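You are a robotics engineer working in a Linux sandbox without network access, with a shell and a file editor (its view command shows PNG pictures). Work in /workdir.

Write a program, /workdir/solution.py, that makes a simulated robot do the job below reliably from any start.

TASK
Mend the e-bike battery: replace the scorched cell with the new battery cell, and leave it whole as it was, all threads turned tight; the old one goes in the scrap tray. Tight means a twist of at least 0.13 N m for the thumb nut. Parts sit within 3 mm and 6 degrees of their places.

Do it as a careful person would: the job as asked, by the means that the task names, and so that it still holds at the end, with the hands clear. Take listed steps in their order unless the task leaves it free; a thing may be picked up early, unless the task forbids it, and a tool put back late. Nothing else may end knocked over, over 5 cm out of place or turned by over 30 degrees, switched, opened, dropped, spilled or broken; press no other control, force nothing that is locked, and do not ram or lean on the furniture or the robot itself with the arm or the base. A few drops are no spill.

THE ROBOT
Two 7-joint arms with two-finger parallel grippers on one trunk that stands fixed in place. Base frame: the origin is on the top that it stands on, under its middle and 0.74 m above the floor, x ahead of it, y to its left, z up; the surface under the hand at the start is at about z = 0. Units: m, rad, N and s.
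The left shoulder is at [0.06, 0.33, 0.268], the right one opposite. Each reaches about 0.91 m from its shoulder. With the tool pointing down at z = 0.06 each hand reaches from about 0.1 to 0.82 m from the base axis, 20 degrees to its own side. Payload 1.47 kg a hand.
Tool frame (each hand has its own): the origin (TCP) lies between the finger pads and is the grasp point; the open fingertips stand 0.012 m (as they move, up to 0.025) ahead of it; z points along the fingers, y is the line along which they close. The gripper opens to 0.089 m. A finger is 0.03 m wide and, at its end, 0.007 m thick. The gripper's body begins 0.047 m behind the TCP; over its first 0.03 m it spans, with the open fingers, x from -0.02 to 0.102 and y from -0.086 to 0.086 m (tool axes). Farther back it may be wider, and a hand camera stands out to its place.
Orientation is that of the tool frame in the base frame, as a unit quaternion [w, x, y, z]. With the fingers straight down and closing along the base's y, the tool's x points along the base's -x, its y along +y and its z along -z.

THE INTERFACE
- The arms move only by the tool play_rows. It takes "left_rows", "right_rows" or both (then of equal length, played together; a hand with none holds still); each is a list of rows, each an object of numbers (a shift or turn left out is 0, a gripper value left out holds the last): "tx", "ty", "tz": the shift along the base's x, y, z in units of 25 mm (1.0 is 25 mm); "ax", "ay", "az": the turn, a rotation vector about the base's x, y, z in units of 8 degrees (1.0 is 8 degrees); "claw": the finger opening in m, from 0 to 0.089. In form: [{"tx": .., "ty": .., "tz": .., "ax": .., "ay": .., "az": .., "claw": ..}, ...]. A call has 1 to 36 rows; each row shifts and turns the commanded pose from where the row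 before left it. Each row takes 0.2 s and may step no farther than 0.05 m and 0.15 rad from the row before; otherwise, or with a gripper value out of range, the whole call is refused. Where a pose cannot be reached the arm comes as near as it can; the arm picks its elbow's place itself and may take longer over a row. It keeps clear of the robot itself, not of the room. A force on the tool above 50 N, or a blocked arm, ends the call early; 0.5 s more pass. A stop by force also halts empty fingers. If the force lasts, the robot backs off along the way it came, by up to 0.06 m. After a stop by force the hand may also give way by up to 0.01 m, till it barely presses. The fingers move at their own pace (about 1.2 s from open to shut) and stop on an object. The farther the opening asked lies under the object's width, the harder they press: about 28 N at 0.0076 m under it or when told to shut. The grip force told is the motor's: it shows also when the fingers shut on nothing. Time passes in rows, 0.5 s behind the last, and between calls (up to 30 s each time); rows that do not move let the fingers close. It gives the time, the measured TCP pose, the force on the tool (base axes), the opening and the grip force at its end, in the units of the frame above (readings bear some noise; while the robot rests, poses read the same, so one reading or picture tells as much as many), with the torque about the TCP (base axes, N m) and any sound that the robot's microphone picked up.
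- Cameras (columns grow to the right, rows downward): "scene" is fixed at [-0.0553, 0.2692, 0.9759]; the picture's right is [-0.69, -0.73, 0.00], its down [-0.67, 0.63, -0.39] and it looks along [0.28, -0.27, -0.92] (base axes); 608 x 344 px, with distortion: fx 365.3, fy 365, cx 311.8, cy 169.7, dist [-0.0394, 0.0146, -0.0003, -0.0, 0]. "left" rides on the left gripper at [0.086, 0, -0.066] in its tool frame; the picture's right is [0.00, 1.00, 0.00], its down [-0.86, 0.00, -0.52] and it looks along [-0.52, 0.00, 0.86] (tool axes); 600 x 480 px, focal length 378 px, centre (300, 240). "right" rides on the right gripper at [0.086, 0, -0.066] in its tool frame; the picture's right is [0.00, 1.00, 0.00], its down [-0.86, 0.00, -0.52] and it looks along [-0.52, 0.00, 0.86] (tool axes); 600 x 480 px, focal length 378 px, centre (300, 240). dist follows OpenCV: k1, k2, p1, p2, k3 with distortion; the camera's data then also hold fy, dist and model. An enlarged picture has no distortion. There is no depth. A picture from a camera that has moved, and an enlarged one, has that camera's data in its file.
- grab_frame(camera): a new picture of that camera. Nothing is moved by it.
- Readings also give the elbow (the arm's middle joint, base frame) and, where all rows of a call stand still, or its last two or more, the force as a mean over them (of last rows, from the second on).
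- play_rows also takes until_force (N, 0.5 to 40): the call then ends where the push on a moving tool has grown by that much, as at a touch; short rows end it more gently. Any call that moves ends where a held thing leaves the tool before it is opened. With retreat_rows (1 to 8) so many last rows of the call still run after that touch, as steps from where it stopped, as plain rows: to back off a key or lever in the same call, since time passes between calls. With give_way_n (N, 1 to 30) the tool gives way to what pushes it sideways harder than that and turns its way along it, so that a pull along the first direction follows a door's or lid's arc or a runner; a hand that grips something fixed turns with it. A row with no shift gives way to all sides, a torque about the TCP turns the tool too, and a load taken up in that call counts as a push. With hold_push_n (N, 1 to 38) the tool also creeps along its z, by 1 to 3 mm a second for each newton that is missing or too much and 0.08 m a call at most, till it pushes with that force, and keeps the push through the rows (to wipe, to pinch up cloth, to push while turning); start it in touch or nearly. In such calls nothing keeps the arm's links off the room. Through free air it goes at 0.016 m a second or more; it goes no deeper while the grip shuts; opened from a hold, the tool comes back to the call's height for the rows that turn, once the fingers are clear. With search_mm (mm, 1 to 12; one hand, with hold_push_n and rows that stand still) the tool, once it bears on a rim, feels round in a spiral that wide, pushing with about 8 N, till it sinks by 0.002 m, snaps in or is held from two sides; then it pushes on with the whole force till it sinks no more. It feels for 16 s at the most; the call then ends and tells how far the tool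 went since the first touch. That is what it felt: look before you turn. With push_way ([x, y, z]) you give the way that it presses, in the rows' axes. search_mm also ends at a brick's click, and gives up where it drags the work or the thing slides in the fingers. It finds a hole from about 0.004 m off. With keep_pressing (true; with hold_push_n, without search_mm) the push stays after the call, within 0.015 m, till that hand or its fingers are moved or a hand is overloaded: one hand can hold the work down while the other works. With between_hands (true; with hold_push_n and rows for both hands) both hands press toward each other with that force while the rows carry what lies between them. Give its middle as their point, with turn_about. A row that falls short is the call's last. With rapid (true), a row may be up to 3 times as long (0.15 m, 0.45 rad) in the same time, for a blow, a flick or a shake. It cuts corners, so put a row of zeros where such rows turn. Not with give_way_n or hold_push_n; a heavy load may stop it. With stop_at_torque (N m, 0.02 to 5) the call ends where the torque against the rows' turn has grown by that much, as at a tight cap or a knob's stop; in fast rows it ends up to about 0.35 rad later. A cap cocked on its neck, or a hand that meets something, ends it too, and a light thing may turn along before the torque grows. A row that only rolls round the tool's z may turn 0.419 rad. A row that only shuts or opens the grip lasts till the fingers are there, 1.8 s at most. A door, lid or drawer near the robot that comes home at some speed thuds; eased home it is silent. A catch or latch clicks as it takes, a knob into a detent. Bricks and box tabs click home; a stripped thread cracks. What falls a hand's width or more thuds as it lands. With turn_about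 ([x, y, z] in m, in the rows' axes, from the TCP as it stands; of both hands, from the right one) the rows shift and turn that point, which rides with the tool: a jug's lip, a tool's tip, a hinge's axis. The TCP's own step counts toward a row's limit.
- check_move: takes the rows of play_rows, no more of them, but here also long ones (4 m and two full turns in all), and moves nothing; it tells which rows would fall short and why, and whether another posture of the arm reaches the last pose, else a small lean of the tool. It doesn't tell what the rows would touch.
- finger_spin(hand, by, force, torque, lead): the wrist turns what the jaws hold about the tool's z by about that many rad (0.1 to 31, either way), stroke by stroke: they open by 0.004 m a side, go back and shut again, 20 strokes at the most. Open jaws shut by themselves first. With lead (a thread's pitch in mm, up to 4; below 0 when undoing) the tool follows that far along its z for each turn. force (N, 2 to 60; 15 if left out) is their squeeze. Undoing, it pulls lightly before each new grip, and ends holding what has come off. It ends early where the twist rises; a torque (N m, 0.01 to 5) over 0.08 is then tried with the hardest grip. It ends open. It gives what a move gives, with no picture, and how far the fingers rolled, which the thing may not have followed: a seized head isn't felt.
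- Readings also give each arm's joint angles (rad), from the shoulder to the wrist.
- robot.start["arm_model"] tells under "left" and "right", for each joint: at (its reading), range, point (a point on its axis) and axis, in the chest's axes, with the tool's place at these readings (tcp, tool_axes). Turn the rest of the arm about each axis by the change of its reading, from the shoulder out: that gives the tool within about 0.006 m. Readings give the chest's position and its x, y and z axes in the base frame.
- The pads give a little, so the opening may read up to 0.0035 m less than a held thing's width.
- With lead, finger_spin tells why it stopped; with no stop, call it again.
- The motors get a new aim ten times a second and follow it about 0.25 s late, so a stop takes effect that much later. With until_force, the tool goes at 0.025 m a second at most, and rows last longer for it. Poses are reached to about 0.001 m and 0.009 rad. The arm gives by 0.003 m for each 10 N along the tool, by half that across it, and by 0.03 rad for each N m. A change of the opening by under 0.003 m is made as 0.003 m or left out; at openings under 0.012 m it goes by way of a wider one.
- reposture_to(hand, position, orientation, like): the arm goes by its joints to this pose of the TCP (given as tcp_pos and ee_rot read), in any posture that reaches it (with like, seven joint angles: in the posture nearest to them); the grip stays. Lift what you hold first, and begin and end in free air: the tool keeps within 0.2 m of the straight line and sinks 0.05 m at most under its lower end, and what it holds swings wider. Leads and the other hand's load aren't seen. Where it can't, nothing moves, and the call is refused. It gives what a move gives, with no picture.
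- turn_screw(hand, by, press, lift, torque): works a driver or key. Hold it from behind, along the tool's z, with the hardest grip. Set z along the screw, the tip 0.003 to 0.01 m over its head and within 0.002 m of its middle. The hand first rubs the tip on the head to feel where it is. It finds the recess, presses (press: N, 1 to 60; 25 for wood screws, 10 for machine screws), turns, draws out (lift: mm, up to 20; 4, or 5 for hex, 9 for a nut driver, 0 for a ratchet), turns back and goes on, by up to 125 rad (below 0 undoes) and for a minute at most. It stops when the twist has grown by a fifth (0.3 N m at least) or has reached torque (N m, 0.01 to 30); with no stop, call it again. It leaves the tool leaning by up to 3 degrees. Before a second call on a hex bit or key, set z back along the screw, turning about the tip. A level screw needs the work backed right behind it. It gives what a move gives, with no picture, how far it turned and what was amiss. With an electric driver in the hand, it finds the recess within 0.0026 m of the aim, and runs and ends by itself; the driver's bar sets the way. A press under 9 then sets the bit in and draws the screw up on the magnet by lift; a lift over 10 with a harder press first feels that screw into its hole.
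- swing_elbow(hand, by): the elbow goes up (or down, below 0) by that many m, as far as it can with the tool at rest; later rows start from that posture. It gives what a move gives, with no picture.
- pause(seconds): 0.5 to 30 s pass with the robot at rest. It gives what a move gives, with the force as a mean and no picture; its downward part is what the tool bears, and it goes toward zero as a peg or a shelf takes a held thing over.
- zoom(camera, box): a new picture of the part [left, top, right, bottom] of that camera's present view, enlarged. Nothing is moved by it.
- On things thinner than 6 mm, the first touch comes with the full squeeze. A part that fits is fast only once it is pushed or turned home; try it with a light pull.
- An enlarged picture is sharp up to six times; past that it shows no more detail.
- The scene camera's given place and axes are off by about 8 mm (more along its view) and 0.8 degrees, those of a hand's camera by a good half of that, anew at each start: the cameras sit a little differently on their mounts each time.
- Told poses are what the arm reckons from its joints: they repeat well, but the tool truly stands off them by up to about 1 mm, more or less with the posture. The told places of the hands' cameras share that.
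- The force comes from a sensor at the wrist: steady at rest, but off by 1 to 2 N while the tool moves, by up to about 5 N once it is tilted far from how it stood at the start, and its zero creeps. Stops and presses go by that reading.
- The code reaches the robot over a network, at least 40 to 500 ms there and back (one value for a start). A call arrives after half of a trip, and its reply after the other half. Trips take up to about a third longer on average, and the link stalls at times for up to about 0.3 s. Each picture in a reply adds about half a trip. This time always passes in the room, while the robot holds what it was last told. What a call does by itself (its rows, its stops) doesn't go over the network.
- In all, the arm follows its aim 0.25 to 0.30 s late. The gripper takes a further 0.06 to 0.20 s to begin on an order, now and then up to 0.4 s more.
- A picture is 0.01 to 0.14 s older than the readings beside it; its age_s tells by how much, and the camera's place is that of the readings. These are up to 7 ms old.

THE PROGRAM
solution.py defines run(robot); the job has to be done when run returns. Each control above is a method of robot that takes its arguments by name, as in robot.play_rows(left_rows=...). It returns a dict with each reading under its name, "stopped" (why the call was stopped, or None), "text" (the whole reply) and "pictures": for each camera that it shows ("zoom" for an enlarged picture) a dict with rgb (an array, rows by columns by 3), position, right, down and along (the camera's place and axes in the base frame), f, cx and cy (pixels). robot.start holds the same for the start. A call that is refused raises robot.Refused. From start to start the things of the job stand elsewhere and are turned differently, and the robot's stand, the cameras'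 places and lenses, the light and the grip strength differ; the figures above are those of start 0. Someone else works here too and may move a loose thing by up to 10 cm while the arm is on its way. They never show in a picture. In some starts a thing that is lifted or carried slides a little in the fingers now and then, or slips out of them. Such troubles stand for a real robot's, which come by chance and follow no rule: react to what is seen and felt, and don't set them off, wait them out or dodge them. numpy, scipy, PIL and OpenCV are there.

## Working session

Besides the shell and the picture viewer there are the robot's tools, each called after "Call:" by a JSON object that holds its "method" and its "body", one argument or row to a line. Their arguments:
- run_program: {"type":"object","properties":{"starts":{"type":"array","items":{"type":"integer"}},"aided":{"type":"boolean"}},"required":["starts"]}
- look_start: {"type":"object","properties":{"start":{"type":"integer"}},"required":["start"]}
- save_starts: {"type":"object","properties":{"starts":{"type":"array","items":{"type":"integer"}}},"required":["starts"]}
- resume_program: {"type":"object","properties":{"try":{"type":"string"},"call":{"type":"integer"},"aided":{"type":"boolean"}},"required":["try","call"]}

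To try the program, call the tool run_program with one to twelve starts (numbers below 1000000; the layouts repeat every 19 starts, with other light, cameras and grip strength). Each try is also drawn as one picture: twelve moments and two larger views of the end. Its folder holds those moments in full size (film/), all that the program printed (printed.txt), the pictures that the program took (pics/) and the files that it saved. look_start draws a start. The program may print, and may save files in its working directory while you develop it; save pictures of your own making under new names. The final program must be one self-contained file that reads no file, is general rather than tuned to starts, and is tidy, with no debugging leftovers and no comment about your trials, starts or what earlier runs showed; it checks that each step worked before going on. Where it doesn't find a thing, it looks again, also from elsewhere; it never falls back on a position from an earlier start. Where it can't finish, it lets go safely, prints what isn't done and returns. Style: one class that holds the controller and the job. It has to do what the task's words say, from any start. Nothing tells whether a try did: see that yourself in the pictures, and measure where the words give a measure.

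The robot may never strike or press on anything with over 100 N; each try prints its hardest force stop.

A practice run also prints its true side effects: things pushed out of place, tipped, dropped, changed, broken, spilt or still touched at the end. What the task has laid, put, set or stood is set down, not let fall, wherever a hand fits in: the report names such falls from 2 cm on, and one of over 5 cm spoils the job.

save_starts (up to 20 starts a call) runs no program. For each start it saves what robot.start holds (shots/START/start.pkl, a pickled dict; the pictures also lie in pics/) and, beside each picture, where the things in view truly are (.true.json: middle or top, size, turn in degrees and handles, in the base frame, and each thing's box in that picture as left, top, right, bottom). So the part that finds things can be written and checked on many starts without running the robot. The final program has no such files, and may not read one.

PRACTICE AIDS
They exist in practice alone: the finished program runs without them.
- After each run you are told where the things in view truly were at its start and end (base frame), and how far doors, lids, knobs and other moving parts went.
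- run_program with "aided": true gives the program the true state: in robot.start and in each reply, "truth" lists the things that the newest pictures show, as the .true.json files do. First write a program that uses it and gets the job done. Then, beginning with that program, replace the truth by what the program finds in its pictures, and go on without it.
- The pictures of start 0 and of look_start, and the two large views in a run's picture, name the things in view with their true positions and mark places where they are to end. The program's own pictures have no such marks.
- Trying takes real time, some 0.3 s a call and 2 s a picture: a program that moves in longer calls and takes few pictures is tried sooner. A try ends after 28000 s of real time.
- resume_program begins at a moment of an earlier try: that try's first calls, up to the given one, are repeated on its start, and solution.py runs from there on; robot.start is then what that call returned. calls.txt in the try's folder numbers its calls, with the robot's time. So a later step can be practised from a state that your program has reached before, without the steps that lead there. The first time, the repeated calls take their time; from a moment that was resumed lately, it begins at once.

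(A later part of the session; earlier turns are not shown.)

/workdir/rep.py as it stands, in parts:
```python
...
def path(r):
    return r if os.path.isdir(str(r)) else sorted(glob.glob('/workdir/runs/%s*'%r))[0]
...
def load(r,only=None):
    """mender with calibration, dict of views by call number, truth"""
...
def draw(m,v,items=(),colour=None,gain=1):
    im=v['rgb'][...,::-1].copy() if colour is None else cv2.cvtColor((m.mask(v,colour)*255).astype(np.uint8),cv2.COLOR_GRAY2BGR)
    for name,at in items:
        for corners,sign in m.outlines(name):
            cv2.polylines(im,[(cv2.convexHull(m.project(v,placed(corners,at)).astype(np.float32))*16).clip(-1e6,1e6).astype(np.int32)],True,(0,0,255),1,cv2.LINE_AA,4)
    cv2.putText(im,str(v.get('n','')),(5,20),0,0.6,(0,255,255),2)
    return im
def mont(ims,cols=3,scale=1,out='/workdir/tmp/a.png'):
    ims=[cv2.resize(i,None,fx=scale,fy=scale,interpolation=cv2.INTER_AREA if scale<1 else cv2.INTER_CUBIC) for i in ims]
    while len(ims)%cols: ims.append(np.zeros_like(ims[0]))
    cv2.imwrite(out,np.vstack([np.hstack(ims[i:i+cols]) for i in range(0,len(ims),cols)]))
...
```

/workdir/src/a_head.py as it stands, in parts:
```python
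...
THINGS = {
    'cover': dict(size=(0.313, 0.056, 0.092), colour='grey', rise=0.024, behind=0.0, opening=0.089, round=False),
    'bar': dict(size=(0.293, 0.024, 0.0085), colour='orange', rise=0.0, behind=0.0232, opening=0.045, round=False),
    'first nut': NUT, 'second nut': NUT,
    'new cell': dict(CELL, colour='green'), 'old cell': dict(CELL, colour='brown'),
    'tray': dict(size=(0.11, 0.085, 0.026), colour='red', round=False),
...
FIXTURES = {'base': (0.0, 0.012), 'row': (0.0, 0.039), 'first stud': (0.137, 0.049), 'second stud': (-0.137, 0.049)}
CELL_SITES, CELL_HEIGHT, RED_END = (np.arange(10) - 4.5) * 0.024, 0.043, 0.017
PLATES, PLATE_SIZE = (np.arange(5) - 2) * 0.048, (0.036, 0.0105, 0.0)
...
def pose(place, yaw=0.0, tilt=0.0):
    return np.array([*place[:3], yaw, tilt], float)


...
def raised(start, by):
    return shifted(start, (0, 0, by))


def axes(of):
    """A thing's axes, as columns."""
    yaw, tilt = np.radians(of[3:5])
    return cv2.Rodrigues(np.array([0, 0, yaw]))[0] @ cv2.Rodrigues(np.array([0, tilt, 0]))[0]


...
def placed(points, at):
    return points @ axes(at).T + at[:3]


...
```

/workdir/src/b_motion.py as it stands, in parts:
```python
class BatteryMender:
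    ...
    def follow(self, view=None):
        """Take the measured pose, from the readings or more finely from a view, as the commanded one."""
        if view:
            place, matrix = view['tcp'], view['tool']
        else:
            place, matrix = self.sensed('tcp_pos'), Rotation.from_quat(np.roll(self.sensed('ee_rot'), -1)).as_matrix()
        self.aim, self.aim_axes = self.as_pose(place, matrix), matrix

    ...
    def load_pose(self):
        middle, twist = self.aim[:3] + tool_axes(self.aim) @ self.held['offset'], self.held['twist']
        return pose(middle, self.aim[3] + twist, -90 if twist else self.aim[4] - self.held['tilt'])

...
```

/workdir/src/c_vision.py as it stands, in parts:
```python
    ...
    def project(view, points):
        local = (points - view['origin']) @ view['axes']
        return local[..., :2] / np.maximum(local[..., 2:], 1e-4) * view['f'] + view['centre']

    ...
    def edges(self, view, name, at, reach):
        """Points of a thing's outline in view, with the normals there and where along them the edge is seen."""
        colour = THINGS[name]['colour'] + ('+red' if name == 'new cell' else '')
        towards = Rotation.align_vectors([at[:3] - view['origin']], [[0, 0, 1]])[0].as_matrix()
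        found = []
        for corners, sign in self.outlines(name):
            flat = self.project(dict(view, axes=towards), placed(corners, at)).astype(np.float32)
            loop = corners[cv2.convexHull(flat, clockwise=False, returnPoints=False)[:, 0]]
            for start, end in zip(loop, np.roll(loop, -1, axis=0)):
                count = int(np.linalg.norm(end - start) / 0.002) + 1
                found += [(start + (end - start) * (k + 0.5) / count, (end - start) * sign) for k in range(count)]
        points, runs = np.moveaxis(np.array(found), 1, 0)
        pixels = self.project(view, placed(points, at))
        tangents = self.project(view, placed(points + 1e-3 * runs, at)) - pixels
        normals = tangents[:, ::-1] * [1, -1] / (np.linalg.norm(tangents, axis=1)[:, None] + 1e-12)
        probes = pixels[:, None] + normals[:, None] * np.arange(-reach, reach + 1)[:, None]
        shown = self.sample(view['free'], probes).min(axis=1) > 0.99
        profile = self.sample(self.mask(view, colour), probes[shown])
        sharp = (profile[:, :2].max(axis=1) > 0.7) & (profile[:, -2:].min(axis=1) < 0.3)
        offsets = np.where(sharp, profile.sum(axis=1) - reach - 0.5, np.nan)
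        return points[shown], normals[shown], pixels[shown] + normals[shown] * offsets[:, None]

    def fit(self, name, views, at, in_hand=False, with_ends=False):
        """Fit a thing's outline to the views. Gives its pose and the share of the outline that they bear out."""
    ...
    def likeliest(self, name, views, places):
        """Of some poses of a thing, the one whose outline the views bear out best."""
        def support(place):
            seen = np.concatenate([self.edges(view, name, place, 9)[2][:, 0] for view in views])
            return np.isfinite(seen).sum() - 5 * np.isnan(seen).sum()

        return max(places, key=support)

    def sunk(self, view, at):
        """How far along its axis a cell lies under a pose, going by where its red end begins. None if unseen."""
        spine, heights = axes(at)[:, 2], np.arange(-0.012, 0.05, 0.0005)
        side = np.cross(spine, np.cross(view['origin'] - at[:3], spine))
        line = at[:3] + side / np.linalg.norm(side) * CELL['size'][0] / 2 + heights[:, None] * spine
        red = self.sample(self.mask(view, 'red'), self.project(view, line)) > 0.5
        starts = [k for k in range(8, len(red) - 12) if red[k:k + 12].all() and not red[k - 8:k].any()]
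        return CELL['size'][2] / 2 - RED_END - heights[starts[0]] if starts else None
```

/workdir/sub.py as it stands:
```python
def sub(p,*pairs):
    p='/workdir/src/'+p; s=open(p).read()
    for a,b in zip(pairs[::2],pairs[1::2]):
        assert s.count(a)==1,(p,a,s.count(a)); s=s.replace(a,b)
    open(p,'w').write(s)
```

```bash
cd /workdir && cat src/e_handle.py
```

```text
    # ---- Handling ----

    @staticmethod
    def must(outcome, trouble):
        if outcome is None or outcome is False:
            raise RuntimeError(trouble)
        return outcome

    def upright_grips(self, name, tilts=(0,), shallow=0.0):
        """Grips on a thing that stands. A loose round one is gripped twice, crosswise, which centres it."""
        thing, place = THINGS[name], self.places[name]
        any_side = thing['round'] and not self.on_battery(place)
        yaws = self.radial_yaw(place) + np.array(sorted(range(-165, 180, 15), key=abs)) if any_side else (
            place[3] + np.array([0, 180]))
        for tilt in tilts:
            for twist, yaw in itertools.product((90, -90, 0) if any_side and not tilt else (0,), yaws):
                grip = backed(pose(raised(place, thing['rise']), yaw, tilt), thing['behind'] + shallow)
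                yield [shifted(grip, yaw=-twist / 2), shifted(grip, yaw=twist / 2)] if twist else [grip]

    @staticmethod
    def lying_grips(place, ways, points):
        """Grips on a lying cell at points in its own frame, with the fingers just clear of the table."""
        place = pose(place, place[3] + 180 * (place[4] > 0), -90)
        for (turn, tilt), point in itertools.product(ways, points):
            tip, lean = fingertip(CELL['size'][2 if turn % 180 else 1]), np.radians(abs(tilt))
            height = 0.004 + tip * np.cos(lean) + 0.017 * np.sin(lean)
            yield [pose((*placed(np.array(point), place)[:2], height), place[3] + turn, tilt)]

    def grip_works(self, name, choices):
        """Ways to take a thing: a viewpoint, a nearer one, the grips, and the way out."""
        for grips in choices:
            first, last = grips[0], grips[-1]
            out = backed(raised(last, 0.022), 0.05 if last[4] and not self.on_battery(last) else 0)
            if THINGS[name]['round']:
                yield [backed(first, 0.08), backed(first, 0.04), *grips, out]
                continue
            for up, ahead in ((0.11, 0.11), (0.16, 0.05), (0.2, 0)):
                yield [shifted(raised(first, up), ahead * axes(first)[:, 0]), raised(first, 0.11), *grips, out]

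    def sight(self, name, grips):
        """Come up to a thing for one of the grips, looking twice on the way. Gives the work, aimed anew."""
        for _ in range(5):
            before = self.places[name]
            ignore = self.parts_on_battery() if self.on_battery(before) else (name,)
            work = self.approach(self.grip_works(name, grips()), ignore)
            if work is None or THINGS[name]['round'] and self.on_battery(before):
                return work
            viewpoint = self.aim
            self.find(name)
            change = self.places[name] - before
            self.must(bool(abs(change[4]) < 45), f'the {name} does not lie as it did')
            change[3:] *= [bool(before[4]) or not THINGS[name]['round'], 0]
            if np.abs(change[:3]).max() > 0.005 or abs(change[3]) > 2.5 or apart(self.aim, viewpoint) > 0.01:
                continue
            work = [tool + change for tool in work]
            self.move(work[1])
            place, share = self.fit(name, [self.look()], self.places[name])
            if share > 0.4 and apart(place, self.places[name]) < 0.006:
                return work
        raise RuntimeError(f'the {name} does not stay in sight')

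    def squeeze(self, name):
        """Shut the fingers on a thing, and give way to it if it is fixed."""
        widths = THINGS[name]['size'][1:] if self.places[name][4] else THINGS[name]['size'][1]
        self.move(0.0)
        self.must(bool(np.abs(self.sensed('grip_width') - widths).min() < 0.004), f'the fingers missed the {name}')
        if self.on_battery(self.places[name]):
            across = self.aim_axes[:, 1]
            self.move(shifted(self.aim, across * ((self.grab()['tcp'] - self.aim[:3]) @ across)))

    def hold(self, name, opening):
        """Note how the thing that the fingers are shut on sits in the hand. A twist means a grip by its ends."""
        place = self.places.pop(name)
        turn = wrap(place[3] - self.aim[3])
        twist = 90 * np.sign(turn) if place[4] and abs(abs(turn) - 90) < 45 else 0
        flipped = abs(turn) > 90 and not twist
        self.held = dict(name=name, offset=(place[:3] - self.aim[:3]) @ self.aim_axes * [1, 0, 1], twist=twist,
                         tilt=self.aim[4] - (-place[4] if flipped else place[4]), opening=opening,
                         width=float(self.sensed('grip_width')))
        if flipped and name in self.seats and not THINGS[name]['round']:
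            self.seats[name] = shifted(self.seats[name], yaw=180)

    def measure_load(self):
        """Look how the held thing sits in the hand; it may have slid."""
        name, view, place = self.held['name'], self.look(), self.load_pose()
        if name == 'cover':
            slides = [place + pose((0, 0, -sink), 0, tilt) for sink in np.arange(-0.004, 0.036, 0.002) for tilt in range(-12, 13, 2)]
            place = self.likeliest(name, [view], slides)
        if name in ('cover', 'bar'):
            place, share = self.fit(name, [view], place, in_hand=True)
            self.must(bool(share > 0.5), f'the {name} sits askew in the hand')
        elif name == 'new cell':
            place = raised(place, -(self.sunk(view, place) or 0))
        self.held.update(offset=(place[:3] - self.aim[:3]) @ self.aim_axes * [1, 0, 1], tilt=self.aim[4] - place[4])

    def pick(self, name, grips=None, opening=None):
        """Take a thing and lift it a little. Tells whether the working hand found a way to it."""
        opening = opening or THINGS[name]['opening']
        self.get_set(opening)
        work = self.sight(name, grips or (lambda: self.upright_grips(name)))
        if work is None:
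            return False
        self.move(backed(work[2], 0.036))
        self.must(self.move(work[2], step=0.005, until_force=4), f'the fingers met something on the way to the {name}')
        self.squeeze(name)
        if len(work) > 4:
            self.move(opening, work[3], turn=20)
            self.squeeze(name)
            self.places[name][:2] = self.aim[:2]
        seated = self.on_battery(self.places[name])
        self.hold(name, opening)
        if seated and name not in self.seats:
            self.measure_load()
            self.seats[name] = self.load_pose()
        self.must(self.move(raised(self.aim, 0.022), step=0.005, until_force=38), f'the {name} is stuck')
        self.move(work[-1], step=0.02)
        return True

    def fetch(self, name, tilt=0.0):
        """Take a cell with whichever hand and grip get at it, the plainest first."""
        if self.places[name][4]:
            styles = [(lambda style=style: self.lying_grips(self.places[name], *style), opening)
                      for *style, opening in LYING_GRIPS]
            choices = itertools.product(('right', 'left'), styles)
        else:
            tilts = dict.fromkeys((tilt, 0, -15, 15, 30, -30, 45, -45))
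            choices = [(hand, (functools.partial(self.upright_grips, name, tilts, shallow), None))
                       for hand, shallow in (('right', 0), ('left', 0), ('left', 0.005), ('right', 0.005))]
        for hand, style in choices:
            self.work_with(hand)
            if self.pick(name, *style):
                return
        raise RuntimeError(f'there is no way to the {name}')

    def let_go(self):
        """Open the fingers where they are and draw back."""
        name, opening = self.held['name'], self.held['opening']
        self.places[name], self.held = self.load_pose(), None
        self.places[name][4] = 90 * round(self.places[name][4] / 90)
        self.move(opening)
        self.move(backed(self.aim, 0.08 if THINGS[name]['round'] else 0.11), slack=0.05)

    def put(self, places, ignore=()):
        """Set the held thing down at the first of the places that the hand gets to. Tells whether there was one."""
        goals = (self.tool_for(place) for place in places)
        hover = self.headroom() + (0.025 if ignore else 0.005)
        works = ([raised(goal, hover), goal, backed(goal, 0.08), goal] for goal in goals)
        work = self.approach(works, ignore, self.held['opening'])
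        if work is None:
            return False
        if self.touch_down(work[1]) > 0.003:
            self.touch_down(work[1], 8)
        self.let_go()
        return True

    def put_aside(self):
        """Set the held thing down on the table: upright, or a cell that was taken lying once more on its side."""
        name, lean = self.held['name'], self.held['tilt']
        tilts = [0] if -50 < lean < 95 and not self.held['twist'] else []
        if abs(lean) > 25:
            tilts.append(-90 * np.sign(lean))
        self.must(any(self.put(itertools.islice(self.free_places(name, tilt), 80)) for tilt in tilts),
                  f'there is no room for the {name}')
        self.find(name)

    def seat(self, works, slack):
        """Lower the held part into its seat, feeling round for it if it stands higher than slack.

        Gives the work that was used, or None if the hand found no way to the seat.
        """
        name = self.held['name']
        work = self.approach(works, self.parts_on_battery(), self.held['opening'])
        if work is None:
            return None
        self.measure_load()
        goal = self.tool_for(pose(self.seats[name], work[0][3]))
        self.move(pose((*goal[:2], self.aim[2]), *goal[3:]))
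        if self.touch_down(goal) > slack and self.touch_down(goal, 6) > slack:
            self.feel_for_hole()
            if self.aim[2] - goal[2] > slack:
                self.move(pose((*self.aim[:2], work[0][2]), *self.aim[3:]), step=0.01)
                raise RuntimeError(f'the {name} does not go into its seat')
        return work

    def press_home(self):
        """Push the held cover down till it snaps in."""
        self.move(raised(self.aim, -0.03), step=0.003, slack=1, until_force=33)
        self.follow()
        self.must('snap' in self.reading['text'] or bool(self.load_pose()[2] < self.seats['cover'][2] + 0.0013),
                  'the cover does not snap in')

    def over_seat(self, yaw=None):
        """The poses of the hand with the held part just clear of the battery, and in its seat."""
        name = self.held['name']
        seat = self.seats[name] if yaw is None else pose(self.seats[name], yaw)
        goal = self.tool_for(seat)
        bottom = (0.078 if 'cell' in name else 0.099) + self.headroom()
        return [raised(goal, bottom - seat[2] + THINGS[name]['size'][2] / 2), goal]

    # ---- The thumb nuts ----

    def stroke_works(self, place):
        """Ways to turn a nut: down to it at one end of a range of yaws, round to the other end, and up again."""
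        grip = pose(raised(place, NUT['behind']), self.radial_yaw(place))
        for span, off in itertools.product((180, 120, 90, 60), sorted(range(-135, 136, 15), key=abs)):
            high, low = shifted(grip, yaw=off + span / 2), shifted(grip, yaw=off - span / 2)
            yield [raised(high, 0.03), high, low, raised(low, 0.03)]

    def stroke(self, start, end, **guard):
        """Take a new grip on a nut at one pose and turn it to another. Tells whether the turn ran to its end."""
        self.aim[2] += (self.sensed('tcp_pos')[2] - self.aim[2]) / 3
        self.move(0.028, pose(start, self.aim[3]), start, None, 0.0, *([] if guard else [end]), turn=23)
        self.must(bool(self.sensed('grip_width') > 0.017), 'the fingers missed the nut')
        return not guard or self.move(end, **guard)

    def unscrew(self, name):
        """Turn a nut off its stud and end holding it."""
        self.get_set(NUT['opening'])
        _, high, low, _ = self.must(self.approach(self.stroke_works(self.places[name]), self.parts_on_battery()),
                                    f'there is no way to the {name}')
        self.look()
        self.move(pose((*self.places[name][:2], self.aim[2]), high[3]))
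        self.must(self.move(pose((*self.aim[:2], high[2]), high[3]), step=0.005, until_force=4),
                  f'the fingers met something on the way to the {name}')
        self.squeeze(name)
        self.move(0.03, pose(self.aim, max(high[3] - 90, low[3])), turn=23)
        self.squeeze(name)
        loosened, self.seats[name] = name in self.seats, pose((*self.aim[:2], SEATS[name][1]))
        span, grip = high[3] - low[3], pose((*self.aim[:2], high[2]), low[3])
        rise = THREAD_PITCH * span / 360
        for count in range(int(2 * THREAD_LENGTH / rise)):
            self.stroke(raised(grip, count * rise), shifted(grip, (0, 0, (count + 1) * rise), span))
            if (loosened or count * rise > 0.85 * THREAD_LENGTH) and self.comes_off():
                self.places[name] = raised(self.aim, -NUT['behind'])
                self.hold(name, NUT['opening'])
                self.move(raised(self.aim, 0.02), step=0.005)
                return
        raise RuntimeError(f'the {name} does not come off')

    def comes_off(self):
        """Pull lightly at the gripped nut and tell whether it follows."""
        start, height, force = self.aim.copy(), self.sensed('tcp_pos')[2], self.sensed('force')[2]
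        self.move(raised(start, 0.004), None, None, slack=0.01)
        if self.sensed('tcp_pos')[2] - height > 0.0025 and self.sensed('force')[2] - force > -2.5:
            return True
        self.move(start)
        return False

    def screw_on(self, name):
        """Set the held nut on its stud, run it down and turn it tight."""
        _, high, low, _ = self.must(self.seat(self.stroke_works(self.seats[name]), THREAD_LENGTH + 0.0025),
                                    f'there is no way to the stud of the {name}')
        self.places[name], self.held = self.seats[name], None
        self.run_down(name, high, low, self.aim[2] - 0.0008)

    def run_down(self, name, high, low, height):
        span, seated = high[3] - low[3], high[2]
        fall, torques = THREAD_PITCH * span / 360, [0.24, 0.24, 0.21, 0.18]
        for _ in range(int(2 * THREAD_LENGTH / fall)):
            start, end = raised(high, height - seated), raised(low, max(height - fall - seated, 0))
            height = end[2]
            if self.stroke(start, end, turn=23, stop_at_torque=0.1):
                continue
            if not self.stroke(pose(end, high[3]), pose(end, high[3] - 60), turn=1.7, stop_at_torque=torques[0]):
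                self.move(NUT['opening'])
                self.move(raised(self.aim, 0.03))
                return
            torques = torques[1:] or torques
        raise RuntimeError(f'the {name} does not get tight')
```

```bash
cd /workdir && cat src/f_job.py src/z_dev.py; cat build.sh res.py sm.sh lg.sh; cat tmp/q7.py
```

```text
    # ---- The job ----

    def take_off(self, name):
        """Take the cover, a nut or the bar off the battery and set it down on the table."""
        if name not in self.places:
            self.places[name] = self.on_axis(*SEATS[name])
        if self.on_battery(self.places[name], 0.03):
            if 'nut' in name and apart(self.places[name], self.on_axis(*SEATS[name])) < 0.006:
                self.unscrew(name)
            else:
                self.must(self.pick(name), f'there is no way to the {name}')
            self.put_aside()

    def open_cover(self):
        self.take_off('cover')
        self.set_battery(self.seats['cover'])
        self.places.update({name: self.on_axis(*SEATS[name]) for name in ('bar', 'first nut', 'second nut')})

    def bring(self, name, deliver, tilt=0.0):
        """Take a cell and deliver it. Till the grip suits that, set it down on the table and take it anew."""
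        for _ in range(4):
            self.fetch(name, tilt)
            if abs(self.held['tilt']) < 50 and not self.held['twist'] and deliver():
                return
            self.put_aside()
        raise RuntimeError(f'the {name} cannot be brought to its place')

    def find_old_cell(self):
        first, second = self.seats['first nut'], self.seats['second nut']
        self.set_battery(pose((first + second) / 2, bearing(first - second)))
        share = self.inspect_row()[1]
        green, brown = share('green', 0.036, 0.054), share('brown', 0.036, 0.054)
        self.site = np.argmax(brown - green)
        self.must(bool(green[self.site] < 0.4), 'no cell looks scorched')
        self.must(bool(share('red', 0.066, 0.073)[self.site] > 0.4), 'the new cell would have to go in upside down')
        self.places['old cell'] = self.on_axis(CELL_SITES[self.site], CELL_HEIGHT)

    def scrap_old_cell(self):
        self.find_tray()
        if apart(self.places['old cell'], self.places['tray']) > 0.04:
            spare = apart(self.places['tray'], self.posts['right']) + 0.02 - 0.235
            tilt = 0 if spare > 0 else np.degrees(np.arcsin(max(spare / WRIST, -0.5))) - 3
            self.bring('old cell', lambda: self.put(self.tray_places(), ('tray',)), tilt)
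            before = self.places['tray']
            self.find_tray()
            if apart(before, self.places['tray']) > 0.012:
                self.find('old cell')
                self.must(bool(apart(self.places['old cell'], self.places['tray']) < 0.04), 'the tray was moved')

    def find_tray(self):
        self.work_with('right')
        self.move(WIDE)
        tray = self.places['tray']
        away = pose((*(tray[:2] - self.posts['right']), 0)) / apart(tray, self.posts['right'])
        self.approach([pose((*(tray + out * away)[:2], 0.2), self.radial_yaw(tray) + off, tilt)]
                      for out, tilt, off in itertools.product((0, 0.06, 0.12), (0, -15), (0, 45, -45)))
        self.find('tray')

    def tray_places(self):
        tray = self.places['tray']
        away = (tray[:2] - self.posts['right']) / apart(tray, self.posts['right'])
        for out, off in itertools.product((0, 0.012, 0.022), sorted(range(-180, 180, 30), key=abs)):
            yield pose((*(tray[:2] + out * away), TRAY_FLOOR + CELL['size'][2] / 2), self.radial_yaw(tray) + off)

    def fit_new_cell(self):
        name = 'new cell'
        self.seats[name] = self.seats['old cell']
        if not self.on_battery(self.places[name]) or self.places[name][2] > CELL_HEIGHT + 0.005:
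            self.bring(name, lambda: self.seat((self.over_seat(self.battery[3] + flip) for flip in (0, 180)), 0.008))
            self.let_go()
        self.find(name)
        self.must(bool(self.on_battery(self.places[name]) and self.places[name][2] < CELL_HEIGHT + 0.005),
                  'the new cell is not in its seat')

    def put_on(self, name):
        self.work_with('right')
        self.must(self.pick(name), f'there is no way to the {name}')
        if 'nut' in name:
            self.screw_on(name)
        else:
            self.must(self.seat([self.over_seat()], 0.0045 if name == 'cover' else 0.003),
                      f'there is no way to the seat of the {name}')
            if name == 'cover':
                self.press_home()
            self.let_go()

    def recover(self):
        """After a setback: set down what is held, or open the fingers and draw back. Look for what was lost."""
        if self.held:
            self.put_aside()
        else:
            self.move(min(max(0.04, float(self.sensed('grip_width')) + 0.01), WIDE), slack=0.1)
            self.move(backed(self.aim, np.clip(0.16 - self.aim[2], 0, 0.08)), slack=0.1)
        while self.lost:
            self.find(self.lost[-1])
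            self.lost.pop()

    def attempt(self, step, tries=5):
        """Do a step, recovering from setbacks. Gives the last trouble if it does not work."""
        last = None
        for _ in range(tries):
            try:
                if last:
                    self.recover()
                step()
                return None
            except RuntimeError as trouble:
                last = trouble
        return last

    def run(self):
        steps = [('look the table over', self.survey), ('take the cover off', self.open_cover),
                 *((f'take the {name} off', lambda name=name: self.take_off(name))
                   for name in ('first nut', 'second nut', 'bar')),
                 ('find the scorched cell', self.find_old_cell),
                 ('put the scorched cell in the scrap tray', self.scrap_old_cell),
                 ('fit the new cell', self.fit_new_cell),
                 *((f'put the {name} back on', lambda name=name: self.put_on(name))
                   for name in ('bar', 'second nut', 'first nut', 'cover'))]
        for done, (title, step) in enumerate(steps):
            trouble = self.attempt(step)
            if trouble:
                self.attempt(self.recover, 1)
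                print(f'Stopped because {trouble}. Not done:', '; '.join(title for title, _ in steps[done:]))
                return
        self.stand_ready()
        print('The battery is mended.')


def run(robot):
    BatteryMender(robot).run()


# ======== development only ========
import pickle, sys, time, traceback
np.set_printoptions(precision=4, suppress=True, linewidth=220)


class Recorder:
    def __init__(self, robot, out):
        self._r, self._o, self.start, self.Refused = robot, out, robot.start, robot.Refused
        pickle.dump(robot.start, out); out.flush()

    def __getattr__(self, name):
        def f(**a):
            try:
                r = getattr(self._r, name)(**a)
            except self._r.Refused as e:
                pickle.dump((name, a, str(e)), self._o); self._o.flush(); raise
            pickle.dump((name, a, dict(r)), self._o); self._o.flush()
            return r
        return f


def short(v):
    if isinstance(v, np.ndarray): return np.array2string(v, precision=4, suppress_small=True, separator=' ', max_line_width=999).replace('  ', ' ')
    if isinstance(v, dict) and 'rgb' in v: return '<view %s>' % v.get('n')
    if isinstance(v, list) and len(v) > 2 and isinstance(v[0], dict): return '<%d views>' % len(v)
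    if isinstance(v, (list, tuple)): return '[' + ', '.join(short(x) for x in v[:6]) + (', ..]' if len(v) > 6 else ']')
    if isinstance(v, (float, np.floating)): return '%.4g' % v
    if callable(v) or hasattr(v, '__next__'): return '~'
    return str(v)[:200]


class Dev(BatteryMender):
    depth, calls, pics, truth = 0, 0, 0, {}

    def __init__(self, robot, log='log.txt'):
        self.log = open(log, 'w'); self.t0 = time.time()
        super().__init__(robot)

    def say(self, *a):
        print('%4d %6.1f ' % (self.calls, self.reading['time_s']) + ' ' * self.depth + ' '.join(map(str, a)), file=self.log, flush=True)

    def call(self, control, **a):
        self.calls += 1
        r = super().call(control, **a)
        if control == 'check_move':
            if 'every row' not in r['text']: self.say('check:', r['text'][:230].replace('\n', ' '))
        elif control != 'grab_frame':
            h = self.hand; extra = [l for l in r['text'].split('\n') if l and not l.startswith(('left_', 'right_', 'chest', 'head', 'time_s', 'stops so', 'right joints', 'left joints'))]
            self.say(control[:4], len(a.get(h + '_rows', ())), {k: v for k, v in a.items() if k not in (h + '_rows', 'hand', 'orientation')} or '', 'aim', short(self.aim), 'at', r[h + '_tcp_pos'], 'w', r[h + '_grip_width'], 'g', r[h + '_grip_force'], 'F', r[h + '_force'], 'J', str(np.round(r[h + '_joint angles'], 1).tolist()).replace(' ', ''), '!! ' + ' | '.join(extra)[:260] if extra else '')
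        elif r.get('truth'):
            for t in r['truth']:
                if 'centre' in t and self.truth.get(t['name']) != (t['centre'], t.get('yaw'), t.get('tilt')):
                    self.truth[t['name']] = (t['centre'], t.get('yaw'), t.get('tilt'))
                    if not self.held: self.say('TRUTH', t['name'], *self.truth[t['name']])
        return r

    step, skip = -1, 0

    def dump(self):
        keys = 'heights places seats lost battery site lens_error table_tone hand aim aim_axes held calls step'.split()
        with open('states.pkl' if self.log.name == 'log.txt' else '/dev/null', 'ab') as f: pickle.dump({k: getattr(self, k) for k in keys}, f)

    def attempt(self, step, *a):
        self.step += 1
        if self.step < self.skip: return None
        self.dump()
        return super().attempt(step, *a)

    def grab(self):
        v = super().grab(); v['n'] = self.calls; return v


def traced(name, brief=False):
    def f(self, *a, **k):
        if name in ('recover', 'seat', 'put_aside'): self.dump()
        if not brief: self.say('>', name, *map(short, a), *('%s=%s' % (x, short(y)) for x, y in k.items()))
        self.depth += 1; t = time.process_time()
        try:
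            r = getattr(BatteryMender, name)(self, *a, **k)
        except RuntimeError as e:
            self.depth -= 1; self.say('<', name, 'RAISED', e); raise
        self.depth -= 1
        if brief or r is not None: self.say('<', name, *(map(short, a) if brief else ()), '=', short(r), '(%.1fs)' % (time.process_time() - t) if time.process_time() - t > 0.5 else '')
        return r
    setattr(Dev, name, f)


for _n in 'survey find pick put seat unscrew screw_on take_off put_on scrap_old_cell fit_new_cell work_with recover let_go approach inspect_row measure_load fetch find_old_cell cell_in_seat put_aside'.split():
    if hasattr(BatteryMender, _n): traced(_n)
for _n in 'fit spot touch_down comes_off sunk'.split():
    traced(_n, True)


def run(robot):
    m = Dev(Recorder(robot, open('rec.pkl', 'wb')))
    try:
        m.run()
    except Exception:
        traceback.print_exc(file=m.log); print('CRASH', traceback.format_exc()[-100:])
    m.say('END real %.0f s' % (time.time() - m.t0), 'lens', short(m.lens_error['right'])); m.log.flush()
#!/bin/bash
cd /workdir/src
cat a_head.py b_motion.py c_vision.py d_plan.py e_handle.py f_job.py > ../final.py
if [ "$1" = final ]; then cp ../final.py ../solution.py; else cat ../final.py z_dev.py $2 > ../solution.py; fi
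cat ../final.py z_dev.py > ../devsol.py
cd ..; python -c "import ast;ast.parse(open('solution.py').read())"; wc -l final.py
"""res.py RUN CALL [body.py]: solution that restores the state of a run after a call and goes on (or runs the body)"""
import sys,pickle,zlib,base64,os,importlib,glob
sys.path.insert(0,'/workdir')
run,call=sys.argv[1],int(sys.argv[2])
d=sorted(glob.glob('/workdir/runs/%s'%run))[0]
KEYS='heights places seats lost battery site lens_error table_tone hand aim aim_axes held'.split()
if os.path.exists(d+'/states.pkl'):
    st=None
    with open(d+'/states.pkl','rb') as f:
        while True:
            try: s=pickle.load(f)
            except EOFError: break
            if s['calls']<=call: st=s
    print('state at call',st['calls'],'step',st['step'])
    if st['calls']!=call: print('!!! resume at',st['calls'])
else:
    import rep,dev025
    m=dev025.Dev(rep.Replay(d,call),'/workdir/tmp/log.txt'); n=[0]; att=m.attempt
    def attempt(step,tries=5):
        n[0]+=1; return att(step,tries)
    m.attempt=attempt
    try: m.run()
    except rep.Stop: pass
    st={k:getattr(m,k) for k in KEYS}; st.update(step=n[0]-1,calls=call); print('replayed to step',st['step'])
import numpy as np
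def plain(v):
    if isinstance(v,np.ndarray): return ('A',v.dtype.str,v.shape,v.tobytes())
    if isinstance(v,np.generic): return v.item()
    if isinstance(v,dict): return {k:plain(x) for k,x in v.items()}
    if isinstance(v,list): return [plain(x) for x in v]
    return v
blob=base64.b64encode(zlib.compress(pickle.dumps(plain(st)))).decode()
body=open(sys.argv[3]).read() if sys.argv[3:] else 'm.run()\n'
open('/workdir/tmp/x.py','w').write('''
import base64, zlib
def unplain(v):
    if isinstance(v, tuple) and v[:1] == ('A',): return np.frombuffer(v[3], v[1]).reshape(v[2]).copy()
    if isinstance(v, dict): return {k: unplain(x) for k, x in v.items()}
    if isinstance(v, list): return [unplain(x) for x in v]
    return v
def run(robot):
    m = Dev(Recorder(robot, open('rec.pkl', 'wb')))
    st = unplain(pickle.loads(zlib.decompress(base64.b64decode(%r))))
    m.skip = st.pop('step'); m.__dict__.update(st); m.follow()
    try:
%s
    except Exception:
        traceback.print_exc(file=m.log); print('CRASH', traceback.format_exc()[-300:])
    m.say('END'); m.log.flush()
'''%(blob,''.join('        '+l+'\n' for l in body.splitlines())))
os.system('cd /workdir && ./build.sh dev ../tmp/x.py')
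#!/bin/bash
# sm.sh NNN: troubles per try
for d in $(ls -d /workdir/runs/$1* | sort -V); do echo == $(basename $d); grep "^ *[0-9]* *[0-9.]* < .*RAISED\|END\|thud\|left the tool\|Error\|crack\|force on the tool rose\|blocked" $d/log.txt | sed 's/  */ /g; s/ play .*!!/ !!/' | cut -c1-150 | head -${2:-12}; done
#!/bin/bash
# lg.sh run from to [width]: log without plain moves
f=$(ls -d /workdir/runs/$1 | head -1)/log.txt
awk -v n=${2:-34} -v m=${3:-99999} '($1>=n && $1<=m) || !($1 ~ /^[0-9]+$/)' $f | grep -v ' play .*J \[[-0-9.,]*\] $' | grep -v '> approach\|> work_with\|  repo \|TRUTH battery cell\|< fit \|comes_off = False\|> let_go\|> find\|< put = True\|< pick = True\|< seat =' | sed 's/  */ /g; s/\[ /[/g; s/ \]/]/g; s/ (right hand)//; s/the force on the tool changed by as much.*/touch/; s/the torque grew by.*/torque/' | cut -c1-${4:-200}
# in-hand measurement on recorded views
import sys; sys.path.insert(0,'/workdir')
from rep import *
import re
for r in sorted(glob.glob('/workdir/runs/025_*')):
    L=open(r+'/log.txt').read().split('\n'); jobs=[]; name=None
    for i,l in enumerate(L):
        if '> pick' in l: name=l.split('> pick ')[1].split(' ~')[0].strip()
        if '> seat' in l and name in('cover','new cell'):
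            for k in L[i:i+9]:
                if '< approach = [[' in k: jobs.append((name,int(k.split()[0])+1))
        if '< inspect_row' in l and name=='new cell' and 'RAISED' not in l: jobs.append(('row',int(l.split()[0])))
        if '< cell_in_seat = ' in l: seat=np.array(l.split('[')[1].split(']')[0].split(),float)
    m,V=load(r,{n for _,n in jobs}); print(r[-12:],end=' ')
    for name,n in jobs:
        if n not in V: continue
        v=V[n]; m.hand=v['hand']; m.aim=None; m.follow(v); m.look=lambda:v
        if name=='row': print('row',m.sunk(v,pose((*seat[:2],.043),-90)),end=' | '); continue
        lean=round(m.aim[4]/15)*15
        off=np.array([0,0,.024]) if name=='cover' else (np.array([0,0,-.023])@tool_axes(m.aim)+[0,0,.012])
        m.held=dict(name=name,offset=off,twist=0,tilt=lean); t=time.time()
        try: m.measure_load()
        except RuntimeError as e: print(e)
        print(name,lean,((m.held['offset']-off)*1000).round(1),round(m.held['tilt']-lean,1),'%.1fs'%(time.time()-t),end=' | ')
    print()
```

```bash
cd /workdir && sed -n 20,70p src/d_plan.py; cat rep.py | head -80; cat tmp/q8.py; cat mock.py
```

```text
            yield pose((*near[:2], length / 2), near[3], -90), on_table

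    def in_sight(self, name, place, views):
        """Whether nothing that is known to stand on the table hides a place from all of the views."""
        ground = self.ground((name,), 0)
        rays = (np.linspace(raised(place, THINGS[name]['size'][2] / 2)[:3], view['origin'], 80) for view in views)
        return any((ground[map_cells(ray[:, :2])] < np.maximum(ray[:, 2], 0.035)).all() for ray in rays)

    def spot(self, name, views, near, radius, least=0.55):
        """The pose of a thing within a radius of a place, if the views show it there."""
        long = THINGS[name]['size'][0] > 0.2
        for rest, possible in self.rests(name, near):
            starts = [start for start in self.candidates(name, views, rest, radius)
                      if possible(start) and (name not in self.places or self.in_sight(name, start, views))]
            fits = [self.fit(name, views, start, with_ends=long) for start in starts]
            for at, _ in fits[:3] if long and len(views) < 3 else ():
                along = [shifted(at, by * axes(at)[:, 0]) for by in np.arange(-0.1, 0.101, 0.005)]
                fits.append(self.fit(name, views, self.likeliest(name, views, along), with_ends=True))
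            place, share = max(fits, key=lambda fit: fit[1], default=(None, 0))
            if share >= least:
                return place
        return None

    def lookout(self, x, y, tilt):
        return pose((x, y, SAFE_HEIGHT), bearing([x, y] - self.posts[self.hand]) - 180, tilt)

    def find(self, name):
        """Update a thing's place: from where the hand is, else from the lookouts of both hands."""
        near = self.places.get(name, pose((0.3, 0.05, 0)))
        place = self.cell_in_seat(name) if 'cell' in name and name in self.seats and self.on_battery(near) else None
        if place is None and name in self.places:
            place = self.spot(name, [self.look()], near, 0.3 if name in self.lost else 0.14)
        views, first = [], self.hand
        for hand in sorted(LENS_PLACE, key=lambda hand: hand != first) if place is None else ():
            self.work_with(hand)
            for x, y, tilt in sorted(LOOKOUTS[hand] + MORE_LOOKOUTS[hand], key=lambda spot: apart(near, spot)):
                if place is None and self.approach([[self.lookout(x, y, tilt)]]):
                    views.append(self.look())
                    place = self.spot(name, views[-2:], near, 0.3 if name in self.places and len(views) < 4 else 0.8, 0.4)
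            if place is not None:
                break
        self.work_with(first)
        if place is None:
            raise RuntimeError(f'the {name} is nowhere to be seen')
        self.places[name] = place

    def survey(self):
        """Look the table over with both hands, map it and find the battery, the tray and the new cell."""
        shots = [self.snapshot(hand, self.robot.start['pictures'][hand]) for hand in LENS_PLACE]
        self.work_with('right')
        for hand in ('left', 'right'):
"""offline access to recorded runs"""
import sys,pickle,glob,os; sys.path.insert(0,'/workdir')
import numpy as np, cv2
from devsol import *
def path(r):
    return r if os.path.isdir(str(r)) else sorted(glob.glob('/workdir/runs/%s*'%r))[0]
def records(r):
    with open(path(r)+'/rec.pkl','rb') as f:
        while True:
            try: yield pickle.load(f)
            except (EOFError,pickle.UnpicklingError): return
class Fake:
    Refused=ValueError
    def __init__(s,start): s.start=start
def load(r,only=None):
    """mender with calibration, dict of views by call number, truth"""
    it=records(r); S=next(it); m=BatteryMender(Fake(S)); m.carve=lambda v:None
    V={}; shots=[m.snapshot(h,S['pictures'][h]) for h in LENS_PLACE]; n0={'left':0,'right':0}
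    for n,(name,a,rep) in enumerate(it,1):
        if isinstance(rep,str): continue
        if 'left_tcp_pos' in rep: m.reading=rep
        if name=='grab_frame':
            h=a['camera']; survey=n0[h]<len(LOOKOUTS[h]); n0[h]+=1
            if survey or only is None or n in only:
                v=m.snapshot(h,rep['pictures'][h]); v['n']=n; v['truth']={t['name']:t for t in rep.get('truth',[])}; V[n]=v
                if survey: shots.append(v)
    for h in LENS_PLACE: m.calibrate([s for s in shots if s['hand']==h])
    for v in list(V.values())+shots[:2]: m.develop(v)
    m.shots=shots
    return m,V
def draw(m,v,items=(),colour=None,gain=1):
    im=v['rgb'][...,::-1].copy() if colour is None else cv2.cvtColor((m.mask(v,colour)*255).astype(np.uint8),cv2.COLOR_GRAY2BGR)
    for name,at in items:
        for corners,sign in m.outlines(name):
            cv2.polylines(im,[(cv2.convexHull(m.project(v,placed(corners,at)).astype(np.float32))*16).clip(-1e6,1e6).astype(np.int32)],True,(0,0,255),1,cv2.LINE_AA,4)
    cv2.putText(im,str(v.get('n','')),(5,20),0,0.6,(0,255,255),2)
    return im
def mont(ims,cols=3,scale=1,out='/workdir/tmp/a.png'):
    ims=[cv2.resize(i,None,fx=scale,fy=scale,interpolation=cv2.INTER_AREA if scale<1 else cv2.INTER_CUBIC) for i in ims]
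    while len(ims)%cols: ims.append(np.zeros_like(ims[0]))
    cv2.imwrite(out,np.vstack([np.hstack(ims[i:i+cols]) for i in range(0,len(ims),cols)]))
class Stop(BaseException): pass
class Replay:
    """answers calls from a recording; check_move is answered by a stub when the order differs"""
    Refused=ValueError
    def __init__(s,r,upto=10**9):
        s.it=records(r); s.start=next(s.it); s.n=0; s.upto=upto; s.pending=None
    def __getattr__(s,name):
        def f(**a):
            while True:
                rec=s.pending or next(s.it,None); s.pending=None
                if rec is None or s.n>=s.upto: raise Stop()
                if name=='check_move' and rec[0]!=name: s.pending=rec; return {'text':'every row is in reach'}
                s.n+=1
                if rec[0]=='check_move' and name!='check_move': continue
                if rec[0]!=name: print('diverged at',s.n,rec[0],name); raise Stop()
                if isinstance(rec[2],str): raise ValueError(rec[2])
                return rec[2]
        return f
def replay(r,upto=10**9):
    m=Dev(Replay(r,upto),'/workdir/tmp/log.txt')
    try: m.run()
    except Stop: pass
    return m
def hmap(m,marks=(),sc=3):
    im=cv2.applyColorMap((np.clip(m.ground()/0.3,0,1)**.5*255).astype(np.uint8),cv2.COLORMAP_JET)
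    for name,p in marks: im[m.footprint(name,p)]=255
    return cv2.resize(im[::-1,::-1],None,fx=sc,fy=sc,interpolation=cv2.INTER_NEAREST)
import sys; sys.path.insert(0,'/workdir')
from rep import *
ims=[]
def job(r,nm):
    L=open(path(r)+'/log.txt').read().split('\n'); name=None
    for i,l in enumerate(L):
        if '> pick' in l: name=l.split('> pick ')[1].split(' ~')[0].strip()
        if '> seat' in l and name==nm:
            for k in L[i:i+9]:
                if '< approach = [[' in k: return int(k.split()[0])+1
for r,nm in (('025_start1','cover'),('025_start13','cover'),('025_start2','cover'),('025_start0','new cell')):
    r='/workdir/runs/'+r; n=job(r,nm); m,V=load(r,{n}); v=V[n]; m.hand=v['hand']; m.aim=None; m.follow(v)
    lean=round(m.aim[4]/15)*15
    off=np.array([0,0,.024]) if nm=='cover' else (np.array([0,0,-.023])@tool_axes(m.aim)+[0,0,.012])
    m.held=dict(name=nm,offset=off,twist=0,tilt=lean); p=m.load_pose()
    ims+=[draw(m,v,[(nm,p)]),draw(m,v,[(nm,p)],'grey' if nm=='cover' else 'red')]
    if nm=='cover': t=v['tone'][100:200,250:350].reshape(-1,3); print(np.median(t,0), m.table_tone)
mont(ims,4,.6)
"""planner-only stand-in: perfect sight and touch, recorded maps"""
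import sys; sys.path.insert(0,'/workdir')
from rep import *
import copy
def state(run):
    f='/workdir/tmp/state_%s.pkl'%os.path.basename(path(run))
    if not os.path.exists(f):
        m=Dev(Replay(run),'/workdir/tmp/log.txt'); m.survey()
        pickle.dump({k:getattr(m,k) for k in('heights','places','battery','posts','aim','aim_axes','hand')},open(f,'wb'))
    return pickle.load(open(f,'rb'))
class Mock(BatteryMender):
    def __init__(s,st,verbose=False):
        class R: start={'arm_model':{h:{'point':[st['posts'][h]]} for h in LENS_PLACE}}
        super().__init__(R); s.__dict__.update(copy.deepcopy(st)); s.w=.089; s.reading={'text':'snap'}; s.v=verbose; s.trail=[]; s.events=[]
    def sensed(s,what): return np.array({'grip_width':s.w,'joint angles':np.zeros(7),'tcp_pos':s.aim[:3],'force':np.zeros(3)}[what])
    def move(s,*path,**k):
        for g in path:
            if isinstance(g,np.ndarray): s.aim,s.aim_axes=g.copy(),tool_axes(g); s.trail.append((g,s.held and s.held['name']))
            elif g is not None: s.w=g or 0.02
        return not k.get('stop_at_torque')
    def follow(s,view=None): pass
    def look(s): return None
    def reachable(s,path): return all(abs(t[3]-s.radial_yaw(t))<172 for t in path) and all(np.hypot(*(backed(t,WRIST)[:2]-s.posts[s.hand]))>.215 and min(np.hypot(*(backed(t,d)[:2]-p)) for d in(.1,.2,.27) for p in([0,0],*s.posts.values()))>.115 for t in path)
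    def reposture(s,heading,reach,height,joints): s.aim=pose((*(s.posts[s.hand]+[reach,0]),height),-180); s.aim_axes=tool_axes(s.aim)
    def work_with(s,hand):
        if hand!=s.hand: s.stand_ready(); s.hand=hand; s.reposture(0,.32,.38,0)
    def find(s,name):
        p=s.places[name]
        if p[4]>45: s.places[name]=pose(p,p[3]+180,-90)
    def fit(s,name,views,at,**k): return at,1
    def measure_load(s): pass
    def squeeze(s,name):
        s.w=THINGS[name]['size'][1]
    def touch_down(s,goal,force=3): s.move(goal); return 0
    def comes_off(s): return True
    def press_home(s): pass
    def inspect_row(s):
        s.work_with('right')
        views=[s.on_axis(0,0.19)+pose(side*out*axes(s.battery)[:,1],-90*side) for out in(.05,.01) for side in(1,-1)]
        s.must(s.approach([v] for v in views),'no view'); e=np.eye(10)[4]
        return None,lambda c,a,b: {'green':1-e,'brown':e,'red':e}[c]
    def hold(s,name,opening):
        super().hold(name,opening); s.events.append(('take',name,s.hand[0],s.aim.round(3).tolist()))
        if s.v: print(*s.events[-1])
    def let_go(s):
        s.events.append(('put',s.held['name'],s.aim.round(3).tolist()))
        if s.v: print('   ',*s.events[-1])
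        super().let_go()
    def attempt(s,step,tries=1):
        try: step()
        except RuntimeError as e: return e
RUNS={}
for d in sorted(glob.glob('/workdir/runs/02[3-9]_start*')+glob.glob('/workdir/runs/0[3-9]?_start*')):
    if os.path.exists(d+'/rec.pkl') or os.path.exists('/workdir/tmp/state_%s.pkl'%os.path.basename(d)): RUNS.setdefault(int(d.split('start')[1])%19,d)
if __name__=='__main__':
    for k in (map(int,sys.argv[2:]) if sys.argv[2:] else sorted(RUNS)):
        m=Mock(state(RUNS[k]),sys.argv[1]=='v'); t=time.time(); m.survey=lambda:None; print('layout',k,end=' ')
        m.run(); print('   ',[e[2:] for e in m.events if e[:2]==('take','new cell')],'%.0fs'%(time.time()-t))
```

```bash
cd /workdir && ./build.sh && python tmp/q7.py; nproc; cat start0/pics/000_scene.true.json 2>/dev/null | head -50; ls; ls runs | tail -20
```

```text
1242 final.py
s/025_start0 new cell 30 [-5.2  0.   9.1] 0.0 0.0s | row -0.003000000000000027 | cover 0 [0.7 0.  2.3] -0.1 0.8s | 
s/025_start1 new cell -15 [-1.2 -0.  -4.3] 0.0 0.0s | row -0.0015000000000000256 | the cover sits askew in the hand
cover 0 [0. 0. 0.] 0 0.7s | cover 0 [-1.7  0.   2.6] -0.5 0.6s | 
/025_start11 
/025_start13 new cell 30 [ 2.5  0.  -4.3] 0.0 0.0s | row -0.0035000000000000274 | the cover sits askew in the hand
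cover 0 [0. 0. 0.] 0 0.7s | 
/025_start14 new cell 0 [ 0. -0. -2.] 0.0 0.0s | row -0.005000000000000029 | 
/025_start15 new cell 0 [ 0.  -0.  -3.5] 0.0 0.0s | row -0.004500000000000028 | cover 0 [-1.9  0.   1.6] -0.5 0.7s | 
/025_start16 new cell 0 [ 0. -0. -2.] 0.0 0.0s | row -0.002000000000000026 | 
/025_start17 new cell 0 [ 0.  0. -3.] 0.0 0.0s | row -0.0035000000000000274 | 
/025_start18 new cell 0 [-0.   0.  -2.5] 0.0 0.0s | 
s/025_start2 new cell 0 [ 0.  0. -3.] 0.0 0.0s | row -0.0025000000000000265 | the cover sits askew in the hand
cover 0 [0. 0. 0.] 0 0.9s | 
s/025_start6 new cell 30 [ 1.5 -0.  -2.6] 0.0 0.0s | row -0.0015000000000000256 | the cover sits askew in the hand
cover 0 [0. 0. 0.] 0 0.8s | 
s/025_start7 new cell 0 [ 0.   0.  -2.5] 0.0 0.0s | row -0.0035000000000000274 | 
2
__pycache__
build.sh
dev0.py
dev025.py
dev1.py
devsol.py
explib.py
final.py
geo.py
lg.sh
log.txt
mock.py
mont.py
pics
rep.py
res.py
runs
shots
showp.py
showq.py
sm.sh
solution.py
src
src_023
src_025
start0
sub.py
t1.py
t2.py
t3.py
t4.py
t5.py
t6.py
tmp
topv.py
024_start8
024_start9
025_start0
025_start1
025_start11
025_start13
025_start14
025_start15
025_start16
025_start17
025_start18
025_start2
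025_start6
025_start7
026_start11
027_start18
028_start18
029_start18
030_start17
031_start18
```

```bash
cd /workdir && cat > tmp/e3.py <<'EOF'
from sub import sub
sub('c_vision.py', '''        towards = Rotation.align_vectors([at[:3] - view['origin']], [[0, 0, 1]])[0].as_matrix()
''', '''        half = np.divide(THINGS[name]['size'], 2)
        nearest = placed(np.clip((view['origin'] - at[:3]) @ axes(at), -half, half), at)
        towards = Rotation.align_vectors([nearest - view['origin']], [[0, 0, 1]])[0].as_matrix()
''',
'''        side = np.cross(spine, np.cross(view['origin'] - at[:3], spine))
        line =''', '''        side = np.cross(spine, np.cross(view['origin'] - at[:3], spine))
        if np.linalg.norm(side) < 0.4 * np.linalg.norm(view['origin'] - at[:3]):
            return None
        line =''')
sub('a_head.py', "0.024, 0.043, 0.017", "0.024, 0.043, 0.014")
sub('e_handle.py', "            place = raised(place, -(self.sunk(view, place) or 0))", "            place = raised(place, -max((self.sunk(view, place) or 0) - 0.001, 0))")
sub('f_job.py', "self.places[name][2] > CELL_HEIGHT + 0.005", "self.places[name][2] > CELL_HEIGHT + 0.007", "self.places[name][2] < CELL_HEIGHT + 0.005", "self.places[name][2] < CELL_HEIGHT + 0.007")
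EOF
PYTHONPATH=. python tmp/e3.py && ./build.sh && python tmp/q7.py 2>&1 | sed 's/0000000000*[0-9]*//g'
```

```text
1246 final.py
s/025_start0 new cell 30 [-0.  0.  0.] 0.0 0.0s | row -2.42861286636753e-17 | cover 0 [0.7 0.  2.3] -0.1 0.7s | 
s/025_start1 new cell -15 [-0. -0. -0.] 0.0 0.0s | row 0.001499999999999977 | the cover sits askew in the hand
cover 0 [0. 0. 0.] 0 0.7s | cover 0 [-1.7  0.   2.6] -0.5 0.8s | 
/025_start11 
/025_start13 new cell 30 [ 0.  0. -0.] 0.0 0.0s | row -0.0005 | the cover sits askew in the hand
cover 0 [0. 0. 0.] 0 0.8s | 
/025_start14 new cell 0 [ 0. -0. -0.] 0.0 0.0s | row -0.002 | 
/025_start15 new cell 0 [ 0. -0. -0.] 0.0 0.0s | row -0.0015 | cover 0 [-1.9  0.   1.6] -0.5 0.7s | 
/025_start16 new cell 0 [ 0. -0. -0.] 0.0 0.0s | row 0.0009999999999999766 | 
/025_start17 new cell 0 [0. 0. 0.] 0.0 0.0s | row -0.0005 | 
/025_start18 new cell 0 [-0.  0.  0.] 0.0 0.0s | 
s/025_start2 new cell 0 [-0.  0.  0.] 0.0 0.0s | row 0.0004999999999999762 | the cover sits askew in the hand
cover 0 [0. 0. 0.] 0 0.8s | 
s/025_start6 new cell 30 [-0. -0.  0.] 0.0 0.0s | row 0.001499999999999977 | the cover sits askew in the hand
cover 0 [0. 0. 0.] 0 0.9s | 
s/025_start7 new cell 0 [ 0.  0. -0.] 0.0 0.0s | row -0.0005 | 
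```

```bash
cd /workdir && cat > tmp/q8.py <<'EOF'
import sys; sys.path.insert(0,'/workdir')
from rep import *
ims=[]
def job(r,nm):
    L=open(path(r)+'/log.txt').read().split('\n'); name=None
    for i,l in enumerate(L):
        if '> pick' in l: name=l.split('> pick ')[1].split(' ~')[0].strip()
        if '> seat' in l and name==nm:
            for k in L[i:i+9]:
                if '< approach = [[' in k: return int(k.split()[0])+1
for r in ('025_start1','025_start13','025_start2','025_start6','025_start0'):
    nm='cover'
    r='/workdir/runs/'+r; n=job(r,nm); m,V=load(r,{n}); v=V[n]; m.hand=v['hand']; m.aim=None; m.follow(v)
    m.held=dict(name=nm,offset=np.array([0,0,.024]),twist=0,tilt=0); p=m.load_pose()
    slides = [p + pose((0, 0, -sink), 0, tilt) for sink in np.arange(-0.004, 0.036, 0.002) for tilt in range(-12, 13, 2)]
    q=m.likeliest(nm,[v],slides); q2,sh=m.fit(nm,[v],q,in_hand=True); print(q-p,q2-p,sh)
    for col in (None,'grey'):
        im=draw(m,v,[],col)
        pts,nor,seen=m.edges(v,nm,q2,5)
        for a,s in zip(m.project(v,placed(pts,q2)),seen):
            cv2.circle(im,tuple(int(x) for x in a),1,(0,255,0) if np.isfinite(s[0]) else (0,0,255),-1)
        ims.append(im)
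mont(ims,4,.6)
EOF
python tmp/q8.py
```

```text
[ 0.     0.    -0.012  0.     0.   ] [ 0.      0.0019 -0.0136  0.      1.9754] 0.4444444444444444
[ 0.     0.    -0.002  0.     0.   ] [ 0.      0.0007 -0.0041  0.      1.6302] 0.48484848484848486
[ 0.     0.    -0.002  0.     0.   ] [ 0.     -0.0027  0.0034  0.     -4.7217] 0.2553191489361702
[ 0.     0.     0.002  0.    -2.   ] [ 0.      0.0002 -0.0024  0.      0.8035] 0.44642857142857145
[ 0.  0.  0.  0. -2.] [-0.      0.0007 -0.0023  0.      0.1264] 0.7708333333333334
```

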